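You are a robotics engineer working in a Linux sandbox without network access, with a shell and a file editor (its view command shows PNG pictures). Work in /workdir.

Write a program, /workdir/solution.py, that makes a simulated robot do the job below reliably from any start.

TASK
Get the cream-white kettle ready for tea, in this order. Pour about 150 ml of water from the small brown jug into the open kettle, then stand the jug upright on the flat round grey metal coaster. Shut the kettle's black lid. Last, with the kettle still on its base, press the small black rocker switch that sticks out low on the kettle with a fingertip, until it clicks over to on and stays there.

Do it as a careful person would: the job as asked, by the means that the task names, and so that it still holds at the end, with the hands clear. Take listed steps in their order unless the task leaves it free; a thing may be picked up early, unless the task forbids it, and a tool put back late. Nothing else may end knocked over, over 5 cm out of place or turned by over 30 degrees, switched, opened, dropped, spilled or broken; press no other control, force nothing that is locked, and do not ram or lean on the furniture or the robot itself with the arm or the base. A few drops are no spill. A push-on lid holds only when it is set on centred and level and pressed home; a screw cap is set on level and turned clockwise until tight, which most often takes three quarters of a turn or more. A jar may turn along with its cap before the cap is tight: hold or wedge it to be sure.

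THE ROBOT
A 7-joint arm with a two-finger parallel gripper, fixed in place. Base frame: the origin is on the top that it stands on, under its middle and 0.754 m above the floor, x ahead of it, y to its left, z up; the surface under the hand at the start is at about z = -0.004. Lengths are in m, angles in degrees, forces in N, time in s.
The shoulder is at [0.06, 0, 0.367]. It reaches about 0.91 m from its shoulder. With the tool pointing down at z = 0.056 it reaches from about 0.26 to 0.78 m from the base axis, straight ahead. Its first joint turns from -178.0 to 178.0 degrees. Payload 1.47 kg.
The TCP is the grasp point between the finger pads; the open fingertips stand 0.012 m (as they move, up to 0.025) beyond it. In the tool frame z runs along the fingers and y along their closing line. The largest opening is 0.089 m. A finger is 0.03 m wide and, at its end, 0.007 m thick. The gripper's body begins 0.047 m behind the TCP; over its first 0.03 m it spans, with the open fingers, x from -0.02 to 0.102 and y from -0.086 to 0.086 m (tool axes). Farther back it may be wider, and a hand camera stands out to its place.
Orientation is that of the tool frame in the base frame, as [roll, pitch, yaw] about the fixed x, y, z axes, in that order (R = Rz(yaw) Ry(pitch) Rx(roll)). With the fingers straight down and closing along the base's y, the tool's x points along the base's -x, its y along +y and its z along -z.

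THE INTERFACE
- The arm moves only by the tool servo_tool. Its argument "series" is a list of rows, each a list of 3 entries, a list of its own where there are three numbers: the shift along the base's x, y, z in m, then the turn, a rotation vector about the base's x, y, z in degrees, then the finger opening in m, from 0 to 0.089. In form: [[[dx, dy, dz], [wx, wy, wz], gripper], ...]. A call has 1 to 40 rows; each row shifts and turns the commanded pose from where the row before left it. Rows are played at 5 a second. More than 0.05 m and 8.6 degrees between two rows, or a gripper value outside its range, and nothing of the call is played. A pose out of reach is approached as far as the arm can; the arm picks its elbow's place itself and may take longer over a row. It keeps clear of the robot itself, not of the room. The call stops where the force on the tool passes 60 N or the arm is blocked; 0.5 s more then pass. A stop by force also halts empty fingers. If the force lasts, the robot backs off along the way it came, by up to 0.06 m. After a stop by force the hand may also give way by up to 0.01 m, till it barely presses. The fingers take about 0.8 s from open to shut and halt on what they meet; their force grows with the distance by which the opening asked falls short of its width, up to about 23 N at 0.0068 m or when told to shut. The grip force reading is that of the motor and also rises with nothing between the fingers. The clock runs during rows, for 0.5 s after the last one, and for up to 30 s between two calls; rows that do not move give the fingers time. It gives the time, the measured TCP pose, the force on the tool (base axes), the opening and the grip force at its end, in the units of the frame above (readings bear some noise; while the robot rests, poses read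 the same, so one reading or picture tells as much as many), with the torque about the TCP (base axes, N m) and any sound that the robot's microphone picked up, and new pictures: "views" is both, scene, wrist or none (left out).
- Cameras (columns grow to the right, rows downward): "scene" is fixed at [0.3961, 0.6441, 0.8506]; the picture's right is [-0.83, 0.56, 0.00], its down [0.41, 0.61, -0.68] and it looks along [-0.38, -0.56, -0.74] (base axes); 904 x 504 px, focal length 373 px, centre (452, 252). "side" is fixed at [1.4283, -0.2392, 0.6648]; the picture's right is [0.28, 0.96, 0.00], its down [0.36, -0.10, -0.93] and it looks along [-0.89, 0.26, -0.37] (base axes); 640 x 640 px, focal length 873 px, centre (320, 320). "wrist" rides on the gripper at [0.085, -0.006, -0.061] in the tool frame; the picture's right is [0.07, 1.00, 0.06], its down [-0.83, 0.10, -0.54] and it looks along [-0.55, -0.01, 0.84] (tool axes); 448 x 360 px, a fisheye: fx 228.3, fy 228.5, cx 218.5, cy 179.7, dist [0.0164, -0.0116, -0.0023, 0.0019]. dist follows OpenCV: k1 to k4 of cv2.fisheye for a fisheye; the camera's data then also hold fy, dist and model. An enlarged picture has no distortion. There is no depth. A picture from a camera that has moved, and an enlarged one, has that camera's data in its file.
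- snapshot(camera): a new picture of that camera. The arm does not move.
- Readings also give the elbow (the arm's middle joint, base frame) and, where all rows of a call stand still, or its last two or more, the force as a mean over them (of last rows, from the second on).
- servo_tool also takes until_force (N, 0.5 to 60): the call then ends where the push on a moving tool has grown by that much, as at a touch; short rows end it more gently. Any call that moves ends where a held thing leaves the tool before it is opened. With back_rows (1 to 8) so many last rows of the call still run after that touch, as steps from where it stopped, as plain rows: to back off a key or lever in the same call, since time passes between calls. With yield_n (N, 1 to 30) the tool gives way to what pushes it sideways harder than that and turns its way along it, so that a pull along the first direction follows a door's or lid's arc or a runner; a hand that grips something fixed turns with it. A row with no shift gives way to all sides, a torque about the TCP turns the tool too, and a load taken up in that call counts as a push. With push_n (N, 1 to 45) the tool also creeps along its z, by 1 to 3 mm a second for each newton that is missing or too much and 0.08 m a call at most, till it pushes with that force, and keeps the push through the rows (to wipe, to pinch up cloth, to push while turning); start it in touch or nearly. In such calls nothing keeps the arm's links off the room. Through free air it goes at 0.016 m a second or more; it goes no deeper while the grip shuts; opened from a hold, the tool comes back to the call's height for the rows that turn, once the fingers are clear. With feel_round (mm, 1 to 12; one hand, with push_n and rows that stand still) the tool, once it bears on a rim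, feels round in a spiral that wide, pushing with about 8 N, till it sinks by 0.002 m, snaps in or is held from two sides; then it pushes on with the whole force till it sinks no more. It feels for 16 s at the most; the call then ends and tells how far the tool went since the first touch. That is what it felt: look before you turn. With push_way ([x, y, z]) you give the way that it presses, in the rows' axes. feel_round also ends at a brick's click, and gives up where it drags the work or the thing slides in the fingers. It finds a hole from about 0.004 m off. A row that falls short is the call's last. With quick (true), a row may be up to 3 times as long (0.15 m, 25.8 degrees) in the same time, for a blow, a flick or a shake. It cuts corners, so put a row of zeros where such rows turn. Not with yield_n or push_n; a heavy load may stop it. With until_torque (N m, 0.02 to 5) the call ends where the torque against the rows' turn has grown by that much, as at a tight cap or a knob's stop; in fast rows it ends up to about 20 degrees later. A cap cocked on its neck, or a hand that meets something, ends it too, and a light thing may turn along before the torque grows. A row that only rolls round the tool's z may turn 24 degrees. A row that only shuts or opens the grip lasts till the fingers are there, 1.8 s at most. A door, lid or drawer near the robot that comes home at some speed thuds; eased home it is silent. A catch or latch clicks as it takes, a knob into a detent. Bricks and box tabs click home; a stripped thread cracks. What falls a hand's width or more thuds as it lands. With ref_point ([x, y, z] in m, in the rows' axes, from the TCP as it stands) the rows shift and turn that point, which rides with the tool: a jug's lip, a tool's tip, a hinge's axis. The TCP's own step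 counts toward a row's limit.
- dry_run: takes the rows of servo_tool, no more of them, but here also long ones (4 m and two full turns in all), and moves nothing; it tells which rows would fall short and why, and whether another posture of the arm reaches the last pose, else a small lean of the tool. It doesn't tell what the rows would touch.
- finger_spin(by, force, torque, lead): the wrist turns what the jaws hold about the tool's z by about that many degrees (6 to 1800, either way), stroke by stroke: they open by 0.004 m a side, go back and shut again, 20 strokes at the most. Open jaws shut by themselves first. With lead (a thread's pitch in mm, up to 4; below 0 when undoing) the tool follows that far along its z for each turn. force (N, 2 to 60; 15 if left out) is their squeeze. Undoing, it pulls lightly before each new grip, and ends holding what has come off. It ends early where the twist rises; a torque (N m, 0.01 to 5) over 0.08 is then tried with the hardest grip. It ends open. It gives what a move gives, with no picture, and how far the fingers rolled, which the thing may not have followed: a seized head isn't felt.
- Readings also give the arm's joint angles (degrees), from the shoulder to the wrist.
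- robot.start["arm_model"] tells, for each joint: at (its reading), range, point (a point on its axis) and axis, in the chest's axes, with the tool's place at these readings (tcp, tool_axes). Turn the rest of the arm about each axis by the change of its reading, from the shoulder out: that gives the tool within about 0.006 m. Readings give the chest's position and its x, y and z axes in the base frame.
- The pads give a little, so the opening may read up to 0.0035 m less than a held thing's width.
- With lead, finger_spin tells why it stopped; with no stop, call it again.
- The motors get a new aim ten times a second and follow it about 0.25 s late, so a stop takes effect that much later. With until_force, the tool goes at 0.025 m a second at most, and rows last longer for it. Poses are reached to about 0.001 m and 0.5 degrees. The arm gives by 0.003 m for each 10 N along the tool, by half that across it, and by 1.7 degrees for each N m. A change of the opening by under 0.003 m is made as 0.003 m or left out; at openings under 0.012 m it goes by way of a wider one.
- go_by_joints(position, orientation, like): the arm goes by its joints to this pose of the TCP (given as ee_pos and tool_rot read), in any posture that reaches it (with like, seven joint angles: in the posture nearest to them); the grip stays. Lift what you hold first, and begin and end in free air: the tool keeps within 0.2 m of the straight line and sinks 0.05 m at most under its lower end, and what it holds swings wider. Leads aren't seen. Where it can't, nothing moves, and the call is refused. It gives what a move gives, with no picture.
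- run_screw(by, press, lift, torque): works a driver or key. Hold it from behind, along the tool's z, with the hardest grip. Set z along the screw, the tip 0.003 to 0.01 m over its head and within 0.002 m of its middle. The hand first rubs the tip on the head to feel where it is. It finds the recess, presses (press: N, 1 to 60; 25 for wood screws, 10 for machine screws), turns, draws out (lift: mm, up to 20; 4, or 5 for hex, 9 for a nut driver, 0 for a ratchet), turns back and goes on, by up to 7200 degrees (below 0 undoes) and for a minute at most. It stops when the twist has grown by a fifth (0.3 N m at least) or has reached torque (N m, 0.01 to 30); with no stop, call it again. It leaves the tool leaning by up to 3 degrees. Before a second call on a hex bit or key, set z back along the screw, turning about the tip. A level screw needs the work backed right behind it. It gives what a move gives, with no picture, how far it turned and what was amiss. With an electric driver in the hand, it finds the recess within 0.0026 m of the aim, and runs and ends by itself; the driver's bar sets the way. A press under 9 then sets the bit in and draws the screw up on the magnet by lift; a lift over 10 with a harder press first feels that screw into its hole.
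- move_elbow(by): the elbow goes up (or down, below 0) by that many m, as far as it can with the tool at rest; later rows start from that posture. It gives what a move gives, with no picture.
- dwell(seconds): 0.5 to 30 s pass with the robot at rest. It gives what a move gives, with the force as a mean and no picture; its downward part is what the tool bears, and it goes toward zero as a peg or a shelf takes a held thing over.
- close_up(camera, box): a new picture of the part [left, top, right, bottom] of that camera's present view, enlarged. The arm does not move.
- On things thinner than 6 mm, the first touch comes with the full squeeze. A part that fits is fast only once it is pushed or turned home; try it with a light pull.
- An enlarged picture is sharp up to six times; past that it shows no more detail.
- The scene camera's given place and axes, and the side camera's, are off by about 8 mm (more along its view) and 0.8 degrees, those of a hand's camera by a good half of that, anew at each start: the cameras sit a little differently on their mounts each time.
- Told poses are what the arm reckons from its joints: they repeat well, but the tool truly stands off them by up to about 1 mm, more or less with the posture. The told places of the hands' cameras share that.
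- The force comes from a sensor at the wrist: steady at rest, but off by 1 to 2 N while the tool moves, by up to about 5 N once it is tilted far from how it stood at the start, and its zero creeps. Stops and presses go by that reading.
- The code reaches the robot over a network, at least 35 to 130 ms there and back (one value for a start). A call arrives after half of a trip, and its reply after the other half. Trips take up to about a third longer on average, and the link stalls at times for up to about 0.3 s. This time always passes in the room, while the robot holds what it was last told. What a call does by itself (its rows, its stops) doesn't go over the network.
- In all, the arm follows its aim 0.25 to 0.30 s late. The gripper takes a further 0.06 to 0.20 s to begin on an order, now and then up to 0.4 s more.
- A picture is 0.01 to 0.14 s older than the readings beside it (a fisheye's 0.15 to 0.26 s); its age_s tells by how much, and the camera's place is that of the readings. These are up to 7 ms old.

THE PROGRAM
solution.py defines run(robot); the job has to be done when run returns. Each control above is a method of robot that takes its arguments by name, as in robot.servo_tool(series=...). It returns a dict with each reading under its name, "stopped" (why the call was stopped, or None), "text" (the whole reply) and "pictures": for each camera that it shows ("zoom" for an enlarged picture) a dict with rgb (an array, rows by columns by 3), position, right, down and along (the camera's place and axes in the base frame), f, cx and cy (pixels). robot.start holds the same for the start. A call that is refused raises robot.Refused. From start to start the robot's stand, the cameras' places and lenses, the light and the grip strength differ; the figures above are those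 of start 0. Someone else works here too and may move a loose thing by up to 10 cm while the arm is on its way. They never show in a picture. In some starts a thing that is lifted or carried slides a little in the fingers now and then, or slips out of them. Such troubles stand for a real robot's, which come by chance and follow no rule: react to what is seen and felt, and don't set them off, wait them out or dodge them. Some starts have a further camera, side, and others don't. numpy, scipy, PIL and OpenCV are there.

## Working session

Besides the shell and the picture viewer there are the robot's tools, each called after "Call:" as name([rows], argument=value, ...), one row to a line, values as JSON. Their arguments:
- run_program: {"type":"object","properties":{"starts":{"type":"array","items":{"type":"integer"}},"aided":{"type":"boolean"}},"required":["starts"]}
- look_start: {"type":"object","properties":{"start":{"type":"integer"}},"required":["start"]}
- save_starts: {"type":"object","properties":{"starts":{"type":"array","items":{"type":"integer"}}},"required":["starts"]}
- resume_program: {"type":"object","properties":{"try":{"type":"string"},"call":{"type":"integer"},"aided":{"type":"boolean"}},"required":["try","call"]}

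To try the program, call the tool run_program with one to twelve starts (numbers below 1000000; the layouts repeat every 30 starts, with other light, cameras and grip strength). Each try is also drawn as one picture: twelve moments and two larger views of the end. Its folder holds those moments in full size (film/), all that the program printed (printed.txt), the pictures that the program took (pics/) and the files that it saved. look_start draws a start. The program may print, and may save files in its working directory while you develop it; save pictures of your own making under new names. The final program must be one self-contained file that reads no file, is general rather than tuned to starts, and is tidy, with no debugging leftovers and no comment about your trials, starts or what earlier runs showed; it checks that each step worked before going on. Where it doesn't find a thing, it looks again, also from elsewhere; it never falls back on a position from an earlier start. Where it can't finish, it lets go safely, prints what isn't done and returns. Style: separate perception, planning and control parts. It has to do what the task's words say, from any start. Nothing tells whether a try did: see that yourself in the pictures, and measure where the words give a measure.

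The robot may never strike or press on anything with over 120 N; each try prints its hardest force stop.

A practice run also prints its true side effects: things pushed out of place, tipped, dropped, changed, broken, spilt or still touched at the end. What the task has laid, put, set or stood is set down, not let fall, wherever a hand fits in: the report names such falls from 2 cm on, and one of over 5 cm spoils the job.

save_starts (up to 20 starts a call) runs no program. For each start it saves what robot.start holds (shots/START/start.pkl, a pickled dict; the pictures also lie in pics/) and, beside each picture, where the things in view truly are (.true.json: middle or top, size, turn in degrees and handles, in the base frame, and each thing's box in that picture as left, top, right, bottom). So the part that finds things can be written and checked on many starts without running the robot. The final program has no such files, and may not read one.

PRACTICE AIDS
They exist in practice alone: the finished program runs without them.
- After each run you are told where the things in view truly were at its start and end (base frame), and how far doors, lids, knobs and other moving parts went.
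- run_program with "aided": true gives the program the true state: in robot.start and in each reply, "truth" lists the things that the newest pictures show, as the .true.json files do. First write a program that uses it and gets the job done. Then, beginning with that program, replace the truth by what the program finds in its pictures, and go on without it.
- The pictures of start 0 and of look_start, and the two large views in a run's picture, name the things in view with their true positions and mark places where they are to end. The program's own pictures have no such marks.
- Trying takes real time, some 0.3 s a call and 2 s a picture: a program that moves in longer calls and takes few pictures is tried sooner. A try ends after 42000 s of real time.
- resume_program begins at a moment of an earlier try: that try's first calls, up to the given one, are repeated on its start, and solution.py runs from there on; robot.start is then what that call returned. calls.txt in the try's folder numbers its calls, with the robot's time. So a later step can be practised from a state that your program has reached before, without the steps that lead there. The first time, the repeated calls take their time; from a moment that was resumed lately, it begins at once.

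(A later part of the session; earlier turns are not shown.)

Call:
run_program(starts=[131,148,181,184,199,206,1508,23410,48017,150022,420024,870027])

```text
start 131: the program ran to its end; ended at 149 s after 104 calls; force stops 0; side effects: none; picture: runs/021_start131/film.png
truly, at the start (base frame, m): stoneware jug middle [0.328, -0.004, 0.055], turned -144.0 degrees; kettle middle [0.24, -0.224, 0.114], turned -139.0 degrees; coaster middle [0.481, -0.118, 0.001], turned -119.0 degrees; kettle lid middle [0.223, -0.238, 0.272], turned to 81.7 degrees (shut 0.0, open 82.0); kettle switch middle [0.159, -0.168, 0.037], turned to 0.0 degrees (shut 0.0, open 14.0); mint cordial bottle cap middle [0.336, -0.649, 0.228], turned -113.0 degrees; vinegar bottle cap middle [0.431, -0.514, 0.193], turned -153.0 degrees
truly, at the end (base frame, m): stoneware jug middle [0.463, -0.122, 0.058], turned -173.0 degrees; kettle middle [0.24, -0.224, 0.113], turned -139.0 degrees; coaster middle [0.481, -0.118, 0.001], turned -119.0 degrees; kettle lid middle [0.261, -0.206, 0.214], turned to -0.0 degrees (shut 0.0, open 82.0); kettle switch middle [0.159, -0.167, 0.028], turned to 14.0 degrees (shut 0.0, open 14.0); kettle base middle [0.26, -0.198, 0.011], turned -137.0 degrees; kettle base cord middle [0.239, -0.329, 0.009]; kettle base plug middle [0.146, -0.404, 0.02], turned -148.0 degrees
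truly, parts that move: kettle lid turns from 0 (shut) to 82 (open) degrees: 81.7 at the start, -0 to 81.8 on the way, -0 at the end; kettle switch turns from 0 (shut) to 14 (open) degrees: 0 at the start, 0 to 14 on the way, 14 at the end
Poured about 151 ml.
All done.

start 148: the program ran to its end; ended at 162 s after 112 calls; force stops 0; side effects: none; picture: runs/021_start148/film.png
truly, at the start (base frame, m): stoneware jug middle [0.458, -0.16, 0.048], turned 166.0 degrees; kettle middle [0.239, -0.214, 0.107], turned -180.0 degrees; coaster middle [0.488, -0.334, -0.005], turned 155.0 degrees; kettle lid middle [0.217, -0.214, 0.265], turned to 82.0 degrees (shut 0.0, open 82.0); kettle switch middle [0.214, -0.118, 0.031], turned to 0.0 degrees (shut 0.0, open 14.0); vinegar bottle cap middle [0.086, -0.493, 0.186], turned -174.0 degrees; mint cordial bottle cap middle [0.036, -0.631, 0.221], turned -169.0 degrees
truly, at the end (base frame, m): stoneware jug middle [0.472, -0.332, 0.052], turned 166.0 degrees; kettle middle [0.239, -0.214, 0.107], turned -180.0 degrees; coaster middle [0.488, -0.334, -0.005], turned 155.0 degrees; kettle lid middle [0.267, -0.214, 0.208], turned to -0.0 degrees (shut 0.0, open 82.0); kettle switch middle [0.215, -0.118, 0.021], turned to 14.0 degrees (shut 0.0, open 14.0); kettle base middle [0.271, -0.208, 0.004], turned 174.0 degrees; kettle base cord middle [0.147, -0.304, 0.003]; kettle base plug middle [0.042, -0.325, 0.014], turned -166.0 degrees; vinegar bottle cap middle [0.086, -0.493, 0.186], turned -174.0 degrees
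truly, parts that move: kettle lid turns from 0 (shut) to 82 (open) degrees: 82 at the start, -0 to 82 on the way, -0 at the end; kettle switch turns from 0 (shut) to 14 (open) degrees: 0 at the start, 0 to 14 on the way, 14 at the end
Poured about 154 ml.
All done.

start 181: the program ran to its end; ended at 149 s after 105 calls; force stops 0; side effects: none; picture: runs/021_start181/film.png
truly, at the start (base frame, m): stoneware jug middle [0.245, -0.433, 0.052], turned 117.0 degrees; kettle middle [0.038, -0.317, 0.111], turned 134.0 degrees; coaster middle [0.095, -0.588, -0.001], turned 122.0 degrees; kettle lid middle [0.023, -0.302, 0.269], turned to 81.8 degrees (shut 0.0, open 82.0); kettle switch middle [0.091, -0.233, 0.035], turned to 0.0 degrees (shut 0.0, open 14.0)
truly, at the end (base frame, m): stoneware jug middle [0.094, -0.571, 0.056], turned 87.0 degrees; kettle middle [0.038, -0.317, 0.111], turned 134.0 degrees; coaster middle [0.095, -0.588, -0.001], turned 122.0 degrees; kettle lid middle [0.057, -0.338, 0.212], turned to -0.0 degrees (shut 0.0, open 82.0); kettle switch middle [0.091, -0.235, 0.026], turned to 14.0 degrees (shut 0.0, open 14.0); kettle base middle [0.065, -0.339, 0.009], turned 132.0 degrees; kettle base cord middle [-0.061, -0.315, 0.007]; kettle base plug middle [-0.128, -0.218, 0.018], turned 119.0 degrees
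truly, parts that move: kettle lid turns from 0 (shut) to 82 (open) degrees: 81.8 at the start, -0 to 81.8 on the way, -0 at the end; kettle switch turns from 0 (shut) to 14 (open) degrees: 0 at the start, 0 to 14 on the way, 14 at the end
Poured about 157 ml.
All done.

start 184: the program ran to its end; ended at 160 s after 112 calls; force stops 0; side effects: none; picture: runs/021_start184/film.png
truly, at the start (base frame, m): stoneware jug middle [0.493, -0.143, 0.049], turned 176.0 degrees; kettle middle [0.278, -0.207, 0.107], turned 178.0 degrees; coaster middle [0.508, -0.339, -0.005], turned -178.0 degrees; kettle lid middle [0.255, -0.206, 0.266], turned to 82.0 degrees (shut 0.0, open 82.0); kettle switch middle [0.258, -0.11, 0.031], turned to 0.0 degrees (shut 0.0, open 14.0)
truly, at the end (base frame, m): stoneware jug middle [0.491, -0.338, 0.053], turned 177.0 degrees; kettle middle [0.277, -0.207, 0.107], turned 178.0 degrees; coaster middle [0.508, -0.339, -0.005], turned -178.0 degrees; kettle lid middle [0.305, -0.208, 0.208], turned to -0.0 degrees (shut 0.0, open 82.0); kettle switch middle [0.258, -0.11, 0.022], turned to 14.0 degrees (shut 0.0, open 14.0); kettle base middle [0.303, -0.207, 0.005], turned 178.0 degrees; kettle base cord middle [0.199, -0.281, 0.003]; kettle base plug middle [0.078, -0.256, 0.014], turned 158.0 degrees; vinegar bottle cap middle [0.176, -0.536, 0.187], turned 175.0 degrees
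truly, parts that move: kettle lid turns from 0 (shut) to 82 (open) degrees: 82 at the start, -0 to 82 on the way, -0 at the end; kettle switch turns from 0 (shut) to 14 (open) degrees: 0 at the start, 0 to 14 on the way, 14 at the end
Poured about 144 ml.
All done.

start 199: the program ran to its end; ended at 203 s after 139 calls; force stops 0; side effects: none; picture: runs/021_start199/film.png
truly, at the start (base frame, m): stoneware jug middle [0.341, 0.037, 0.051], turned -139.0 degrees; kettle middle [0.261, -0.205, 0.109], turned -130.0 degrees; coaster middle [0.505, -0.112, -0.003], turned -132.0 degrees; kettle lid middle [0.247, -0.221, 0.268], turned to 81.8 degrees (shut 0.0, open 82.0); kettle switch middle [0.171, -0.162, 0.033], turned to 0.0 degrees (shut 0.0, open 14.0); vinegar bottle cap middle [0.396, -0.499, 0.189], turned -128.0 degrees; mint cordial bottle cap middle [0.38, -0.627, 0.224], turned 162.0 degrees; vinegar bottle middle [0.396, -0.499, 0.094], turned -128.0 degrees; mint cordial bottle middle [0.38, -0.627, 0.112], turned 162.0 degrees; kettle base plug middle [0.196, -0.352, 0.017], turned -130.0 degrees
truly, at the end (base frame, m): stoneware jug middle [0.493, -0.121, 0.055], turned -142.0 degrees; kettle middle [0.261, -0.205, 0.109], turned -130.0 degrees; coaster middle [0.505, -0.112, -0.003], turned -132.0 degrees; kettle lid middle [0.279, -0.183, 0.21], turned to -0.0 degrees (shut 0.0, open 82.0); kettle switch middle [0.172, -0.162, 0.024], turned to 14.0 degrees (shut 0.0, open 14.0); kettle base middle [0.276, -0.178, 0.007], turned -134.0 degrees; kettle base plug middle [0.196, -0.352, 0.017], turned -130.0 degrees; kettle base cord middle [0.269, -0.297, 0.006]; vinegar bottle cap middle [0.396, -0.499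, 0.189], turned -128.0 degrees; vinegar bottle middle [0.396, -0.499, 0.094], turned -128.0 degrees
truly, parts that move: kettle lid turns from 0 (shut) to 82 (open) degrees: 81.8 at the start, -0 to 81.8 on the way, -0 at the end; kettle switch turns from 0 (shut) to 14 (open) degrees: 0 at the start, 0 to 14 on the way, 14 at the end
Mishap: the arm has no clear way there.
Poured about 146 ml.
All done.

start 206: the program ran to its end; ended at 161 s after 109 calls; force stops 0; side effects: none; picture: runs/021_start206/film.png
truly, at the start (base frame, m): stoneware jug middle [0.335, 0.032, 0.055], turned -150.0 degrees; kettle middle [0.241, -0.198, 0.113], turned -136.0 degrees; coaster middle [0.49, -0.101, 0.001], turned -123.0 degrees; kettle lid middle [0.226, -0.213, 0.272], turned to 81.8 degrees (shut 0.0, open 82.0); kettle switch middle [0.157, -0.144, 0.037], turned to 0.0 degrees (shut 0.0, open 14.0)
truly, at the end (base frame, m): stoneware jug middle [0.476, -0.101, 0.059], turned -179.0 degrees; kettle middle [0.243, -0.197, 0.113], turned -138.0 degrees; coaster middle [0.493, -0.099, 0.001], turned -123.0 degrees; kettle lid middle [0.264, -0.178, 0.214], turned to -0.0 degrees (shut 0.0, open 82.0); kettle switch middle [0.161, -0.141, 0.028], turned to 14.0 degrees (shut 0.0, open 14.0); kettle base middle [0.266, -0.173, 0.011], turned -135.0 degrees; kettle base cord middle [0.265, -0.334, 0.009]; kettle base plug middle [0.226, -0.426, 0.021], turned -106.0 degrees; vinegar bottle cap middle [0.368, -0.528, 0.193], turned 148.0 degrees; vinegar bottle middle [0.368, -0.528, 0.098], turned 148.0 degrees
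truly, parts that move: kettle lid turns from 0 (shut) to 82 (open) degrees: 81.8 at the start, -0 to 81.8 on the way, -0 at the end; kettle switch turns from 0 (shut) to 14 (open) degrees: 0 at the start, 0 to 14 on the way, 14 at the end
Poured about 159 ml.
All done.

start 1508: the program ran to its end; ended at 140 s after 100 calls; force stops 0; side effects: none; picture: runs/021_start1508/film.png
truly, at the start (base frame, m): stoneware jug middle [0.582, 0.185, 0.048], turned 168.0 degrees; kettle middle [0.346, 0.127, 0.106], turned -177.0 degrees; coaster middle [0.594, 0.041, -0.006], turned 163.0 degrees; kettle lid middle [0.324, 0.125, 0.265], turned to 82.0 degrees (shut 0.0, open 82.0); kettle switch middle [0.317, 0.222, 0.03], turned to 0.0 degrees (shut 0.0, open 14.0); vinegar bottle cap middle [0.26, -0.191, 0.186], turned 163.0 degrees; mint cordial bottle cap middle [0.185, -0.334, 0.221], turned 97.0 degrees
truly, at the end (base frame, m): stoneware jug middle [0.578, 0.044, 0.052], turned 168.0 degrees; kettle middle [0.346, 0.127, 0.106], turned -177.0 degrees; coaster middle [0.594, 0.041, -0.006], turned 163.0 degrees; kettle lid middle [0.374, 0.128, 0.207], turned to -0.0 degrees (shut 0.0, open 82.0); kettle switch middle [0.318, 0.221, 0.021], turned to 14.0 degrees (shut 0.0, open 14.0); kettle base middle [0.379, 0.133, 0.004], turned -180.0 degrees; kettle base cord middle [0.277, 0.046, 0.002]; kettle base plug middle [0.169, 0.046, 0.014], turned -180.0 degrees; vinegar bottle cap middle [0.26, -0.191, 0.186], turned 163.0 degrees
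truly, parts that move: kettle lid turns from 0 (shut) to 82 (open) degrees: 82 at the start, -0 to 82 on the way, -0 at the end; kettle switch turns from 0 (shut) to 14 (open) degrees: 0 at the start, 0 to 14 on the way, 14 at the end
Poured about 156 ml.
All done.

start 23410: the program ran to its end; ended at 138 s after 100 calls; force stops 0; side effects: none; picture: runs/021_start23410/film.png
truly, at the start (base frame, m): stoneware jug middle [0.571, 0.268, 0.052], turned -167.0 degrees; kettle middle [0.333, 0.157, 0.111], turned -170.0 degrees; coaster middle [0.591, 0.077, -0.001], turned -169.0 degrees; kettle lid middle [0.311, 0.152, 0.269], turned to 81.8 degrees (shut 0.0, open 82.0); kettle switch middle [0.292, 0.247, 0.035], turned to 0.0 degrees (shut 0.0, open 14.0); vinegar bottle cap middle [0.316, -0.164, 0.191], turned -170.0 degrees
truly, at the end (base frame, m): stoneware jug middle [0.575, 0.073, 0.056], turned -167.0 degrees; kettle middle [0.333, 0.157, 0.111], turned -170.0 degrees; coaster middle [0.591, 0.077, -0.001], turned -169.0 degrees; kettle lid middle [0.36, 0.161, 0.212], turned to -0.0 degrees (shut 0.0, open 82.0); kettle switch middle [0.293, 0.247, 0.026], turned to 14.0 degrees (shut 0.0, open 14.0); kettle base middle [0.366, 0.164, 0.009], turned -174.0 degrees; kettle base cord middle [0.285, 0.073, 0.007]; kettle base plug middle [0.189, 0.07, 0.018], turned -173.0 degrees; vinegar bottle cap middle [0.316, -0.164, 0.191], turned -170.0 degrees
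truly, parts that move: kettle lid turns from 0 (shut) to 82 (open) degrees: 81.8 at the start, -0 to 81.8 on the way, -0 at the end; kettle switch turns from 0 (shut) to 14 (open) degrees: 0 at the start, 0 to 14 on the way, 14 at the end
Poured about 153 ml.
All done.

start 48017: the program ran to its end; ended at 137 s after 99 calls; force stops 0; side effects: none; picture: runs/021_start48017/film.png
truly, at the start (base frame, m): stoneware jug middle [0.584, 0.145, 0.055], turned -173.0 degrees; kettle middle [0.354, 0.075, 0.113], turned -179.0 degrees; coaster middle [0.6, -0.002, 0.001], turned 167.0 degrees; kettle lid middle [0.333, 0.074, 0.272], turned to 81.8 degrees (shut 0.0, open 82.0); kettle switch middle [0.329, 0.171, 0.037], turned to 0.0 degrees (shut 0.0, open 14.0)
truly, at the end (base frame, m): stoneware jug middle [0.584, -0.005, 0.059], turned -171.0 degrees; kettle middle [0.354, 0.075, 0.113], turned -179.0 degrees; coaster middle [0.6, -0.002, 0.001], turned 167.0 degrees; kettle lid middle [0.382, 0.075, 0.214], turned to -0.0 degrees (shut 0.0, open 82.0); kettle switch middle [0.33, 0.17, 0.028], turned to 14.0 degrees (shut 0.0, open 14.0); kettle base middle [0.382, 0.072, 0.011], turned -175.0 degrees; kettle base cord middle [0.296, -0.01, 0.009]; kettle base plug middle [0.186, 0.001, 0.021], turned 171.0 degrees; vinegar bottle cap middle [0.264, -0.251, 0.193], turned -161.0 degrees
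truly, parts that move: kettle lid turns from 0 (shut) to 82 (open) degrees: 81.8 at the start, -0 to 81.8 on the way, -0 at the end; kettle switch turns from 0 (shut) to 14 (open) degrees: 0 at the start, 0 to 14 on the way, 14 at the end
Poured about 153 ml.
All done.

start 150022: the program ran to its end; ended at 138 s after 100 calls; force stops 0; side effects: none; picture: runs/021_start150022/film.png
truly, at the start (base frame, m): stoneware jug middle [0.56, 0.173, 0.05], turned -170.0 degrees; kettle middle [0.329, 0.095, 0.109], turned -176.0 degrees; coaster middle [0.589, 0.013, -0.003], turned -177.0 degrees; kettle lid middle [0.306, 0.093, 0.267], turned to 82.0 degrees (shut 0.0, open 82.0); kettle switch middle [0.299, 0.189, 0.033], turned to 0.0 degrees (shut 0.0, open 14.0)
truly, at the end (base frame, m): stoneware jug middle [0.573, 0.008, 0.054], turned -170.0 degrees; kettle middle [0.329, 0.095, 0.109], turned -176.0 degrees; coaster middle [0.589, 0.013, -0.003], turned -177.0 degrees; kettle lid middle [0.356, 0.097, 0.21], turned to -0.0 degrees (shut 0.0, open 82.0); kettle switch middle [0.299, 0.189, 0.023], turned to 14.0 degrees (shut 0.0, open 14.0); kettle base middle [0.355, 0.1, 0.006], turned -177.0 degrees; kettle base cord middle [0.261, 0.008, 0.005]; kettle base plug middle [0.167, 0.004, 0.016], turned -165.0 degrees; vinegar bottle cap middle [0.242, -0.221, 0.188], turned 172.0 degrees
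truly, parts that move: kettle lid turns from 0 (shut) to 82 (open) degrees: 82 at the start, -0 to 82 on the way, -0 at the end; kettle switch turns from 0 (shut) to 14 (open) degrees: 0 at the start, 0 to 14 on the way, 14 at the end
Poured about 146 ml.
All done.

start 420024: the program ran to its end; ended at 138 s after 100 calls; force stops 0; side effects: none; picture: runs/021_start420024/film.png
truly, at the start (base frame, m): stoneware jug middle [0.595, 0.184, 0.053], turned -169.0 degrees; kettle middle [0.353, 0.067, 0.112], turned -178.0 degrees; coaster middle [0.603, -0.024, 0.0], turned -164.0 degrees; kettle lid middle [0.331, 0.066, 0.27], turned to 82.0 degrees (shut 0.0, open 82.0); kettle switch middle [0.326, 0.163, 0.036], turned to 0.0 degrees (shut 0.0, open 14.0)
truly, at the end (base frame, m): stoneware jug middle [0.586, -0.03, 0.057], turned -169.0 degrees; kettle middle [0.353, 0.067, 0.111], turned -178.0 degrees; coaster middle [0.603, -0.024, 0.0], turned -164.0 degrees; kettle lid middle [0.381, 0.068, 0.212], turned to -0.0 degrees (shut 0.0, open 82.0); kettle switch middle [0.327, 0.162, 0.026], turned to 14.0 degrees (shut 0.0, open 14.0); kettle base middle [0.387, 0.064, 0.009], turned -175.0 degrees; kettle base cord middle [0.294, -0.039, 0.007]; kettle base plug middle [0.191, -0.059, 0.019], turned -168.0 degrees; vinegar bottle cap middle [0.304, -0.277, 0.191], turned 177.0 degrees
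truly, parts that move: kettle lid turns from 0 (shut) to 82 (open) degrees: 82 at the start, -0 to 82 on the way, -0 at the end; kettle switch turns from 0 (shut) to 14 (open) degrees: 0 at the start, 0 to 14 on the way, 14 at the end
Poured about 151 ml.
All done.

start 870027: the program ran to its end; ended at 142 s after 101 calls; force stops 0; side effects: none; picture: runs/021_start870027/film.png
truly, at the start (base frame, m): stoneware jug middle [0.344, 0.481, 0.046], turned -140.0 degrees; kettle middle [0.239, 0.26, 0.105], turned -140.0 degrees; coaster middle [0.51, 0.306, -0.007], turned -147.0 degrees; kettle lid middle [0.221, 0.245, 0.263], turned to 81.9 degrees (shut 0.0, open 82.0); kettle switch middle [0.159, 0.319, 0.029], turned to 0.0 degrees (shut 0.0, open 14.0)
truly, at the end (base frame, m): stoneware jug middle [0.5, 0.296, 0.05], turned -140.0 degrees; kettle middle [0.239, 0.26, 0.105], turned -140.0 degrees; coaster middle [0.51, 0.306, -0.007], turned -147.0 degrees; kettle lid middle [0.26, 0.277, 0.205], turned to -0.0 degrees (shut 0.0, open 82.0); kettle switch middle [0.159, 0.318, 0.019], turned to 14.0 degrees (shut 0.0, open 14.0); kettle base middle [0.258, 0.277, 0.002], turned -139.0 degrees; kettle base cord middle [0.244, 0.142, 0.001]; kettle base plug middle [0.177, 0.072, 0.012], turned -128.0 degrees; vinegar bottle cap middle [0.354, -0.063, 0.184], turned 174.0 degrees
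truly, parts that move: kettle lid turns from 0 (shut) to 82 (open) degrees: 81.9 at the start, -0 to 81.9 on the way, -0 at the end; kettle switch turns from 0 (shut) to 14 (open) degrees: 0 at the start, 0 to 14 on the way, 14 at the end
Poured about 146 ml.
All done.
```

```bash
cd /workdir && ls -la solution.py && wc -l solution.py && python -c "import ast;ast.parse(open('solution.py').read());print('parses')" && grep -nE "open\(|np\.load|imread|imwrite|pickle|truth|\.save\(" solution.py; ls -d runs/021_* && for d in runs/021_*; do echo "== $d"; tail -n 6 $d/printed.txt; done
```

```text
-rw-r--r-- 1 agent agent 67788 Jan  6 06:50 solution.py
1503 solution.py
parses
runs/021_start131
runs/021_start148
runs/021_start150022
runs/021_start1508
runs/021_start181
runs/021_start184
runs/021_start199
runs/021_start206
runs/021_start23410
runs/021_start420024
runs/021_start48017
runs/021_start870027
== runs/021_start131
Poured about 151 ml.
All done.
== runs/021_start148
Poured about 154 ml.
All done.
== runs/021_start150022
Poured about 146 ml.
All done.
== runs/021_start1508
Poured about 156 ml.
All done.
== runs/021_start181
Poured about 157 ml.
All done.
== runs/021_start184
Poured about 144 ml.
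All done.
== runs/021_start199
Mishap: the arm has no clear way there.
Poured about 146 ml.
All done.
== runs/021_start206
Poured about 159 ml.
All done.
== runs/021_start23410
Poured about 153 ml.
All done.
== runs/021_start420024
Poured about 151 ml.
All done.
== runs/021_start48017
Poured about 153 ml.
All done.
== runs/021_start870027
Poured about 146 ml.
All done.
```

View /workdir/runs/021_start199/film.png

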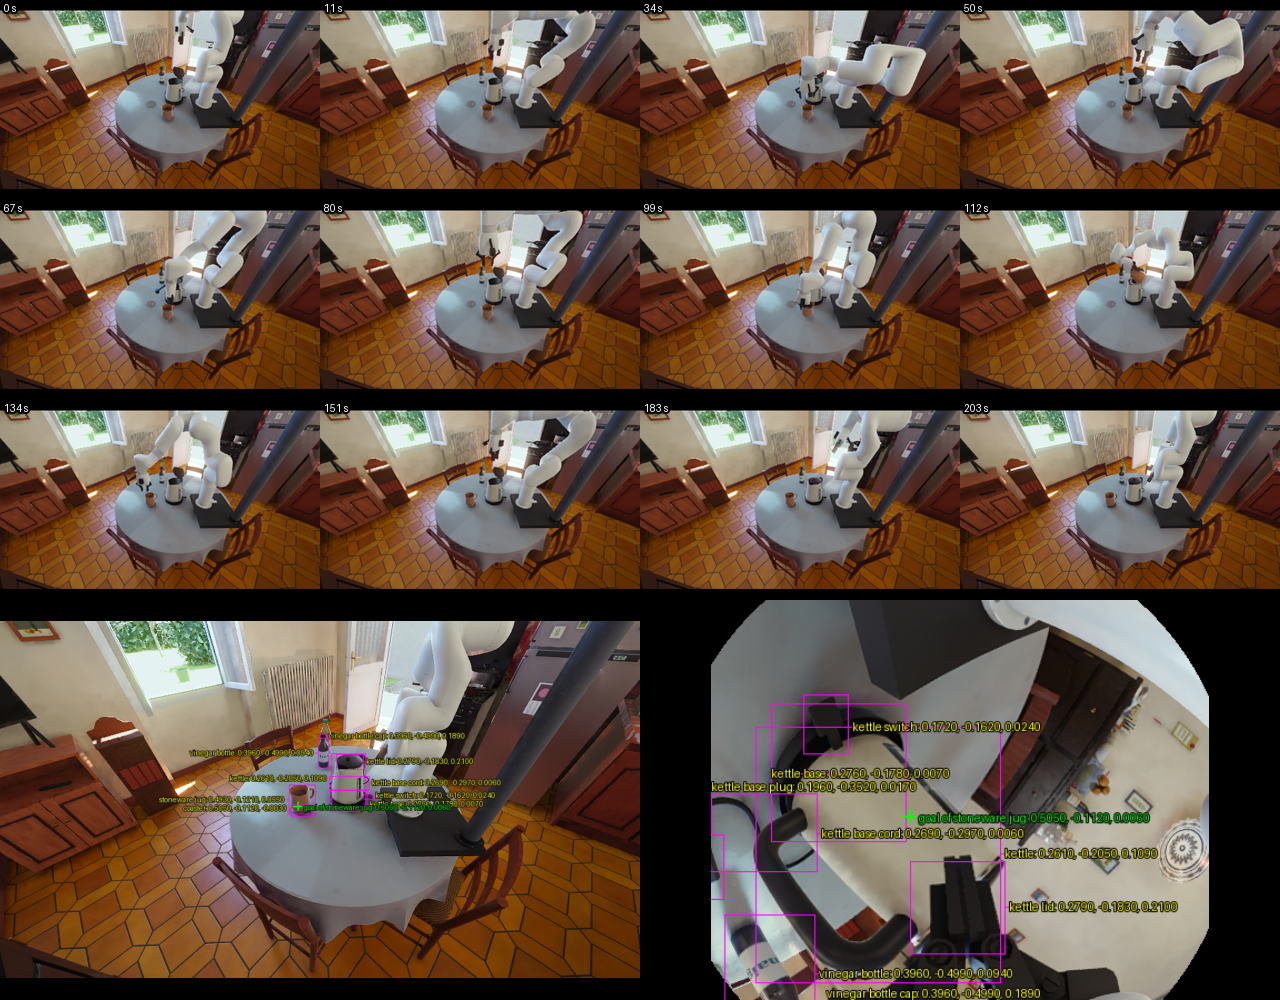

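View /workdir/runs/021_start206/film.png

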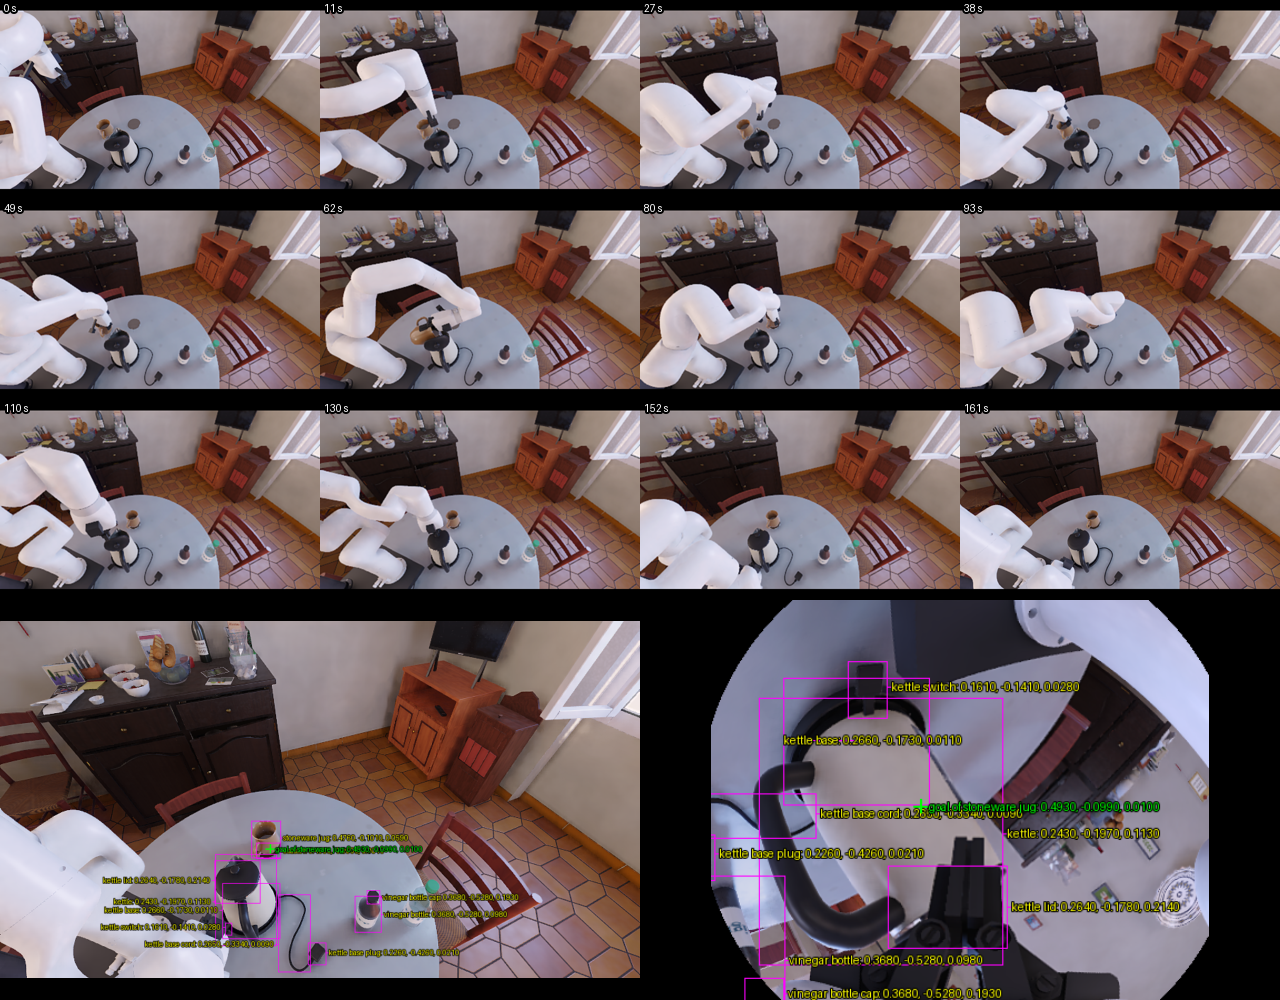

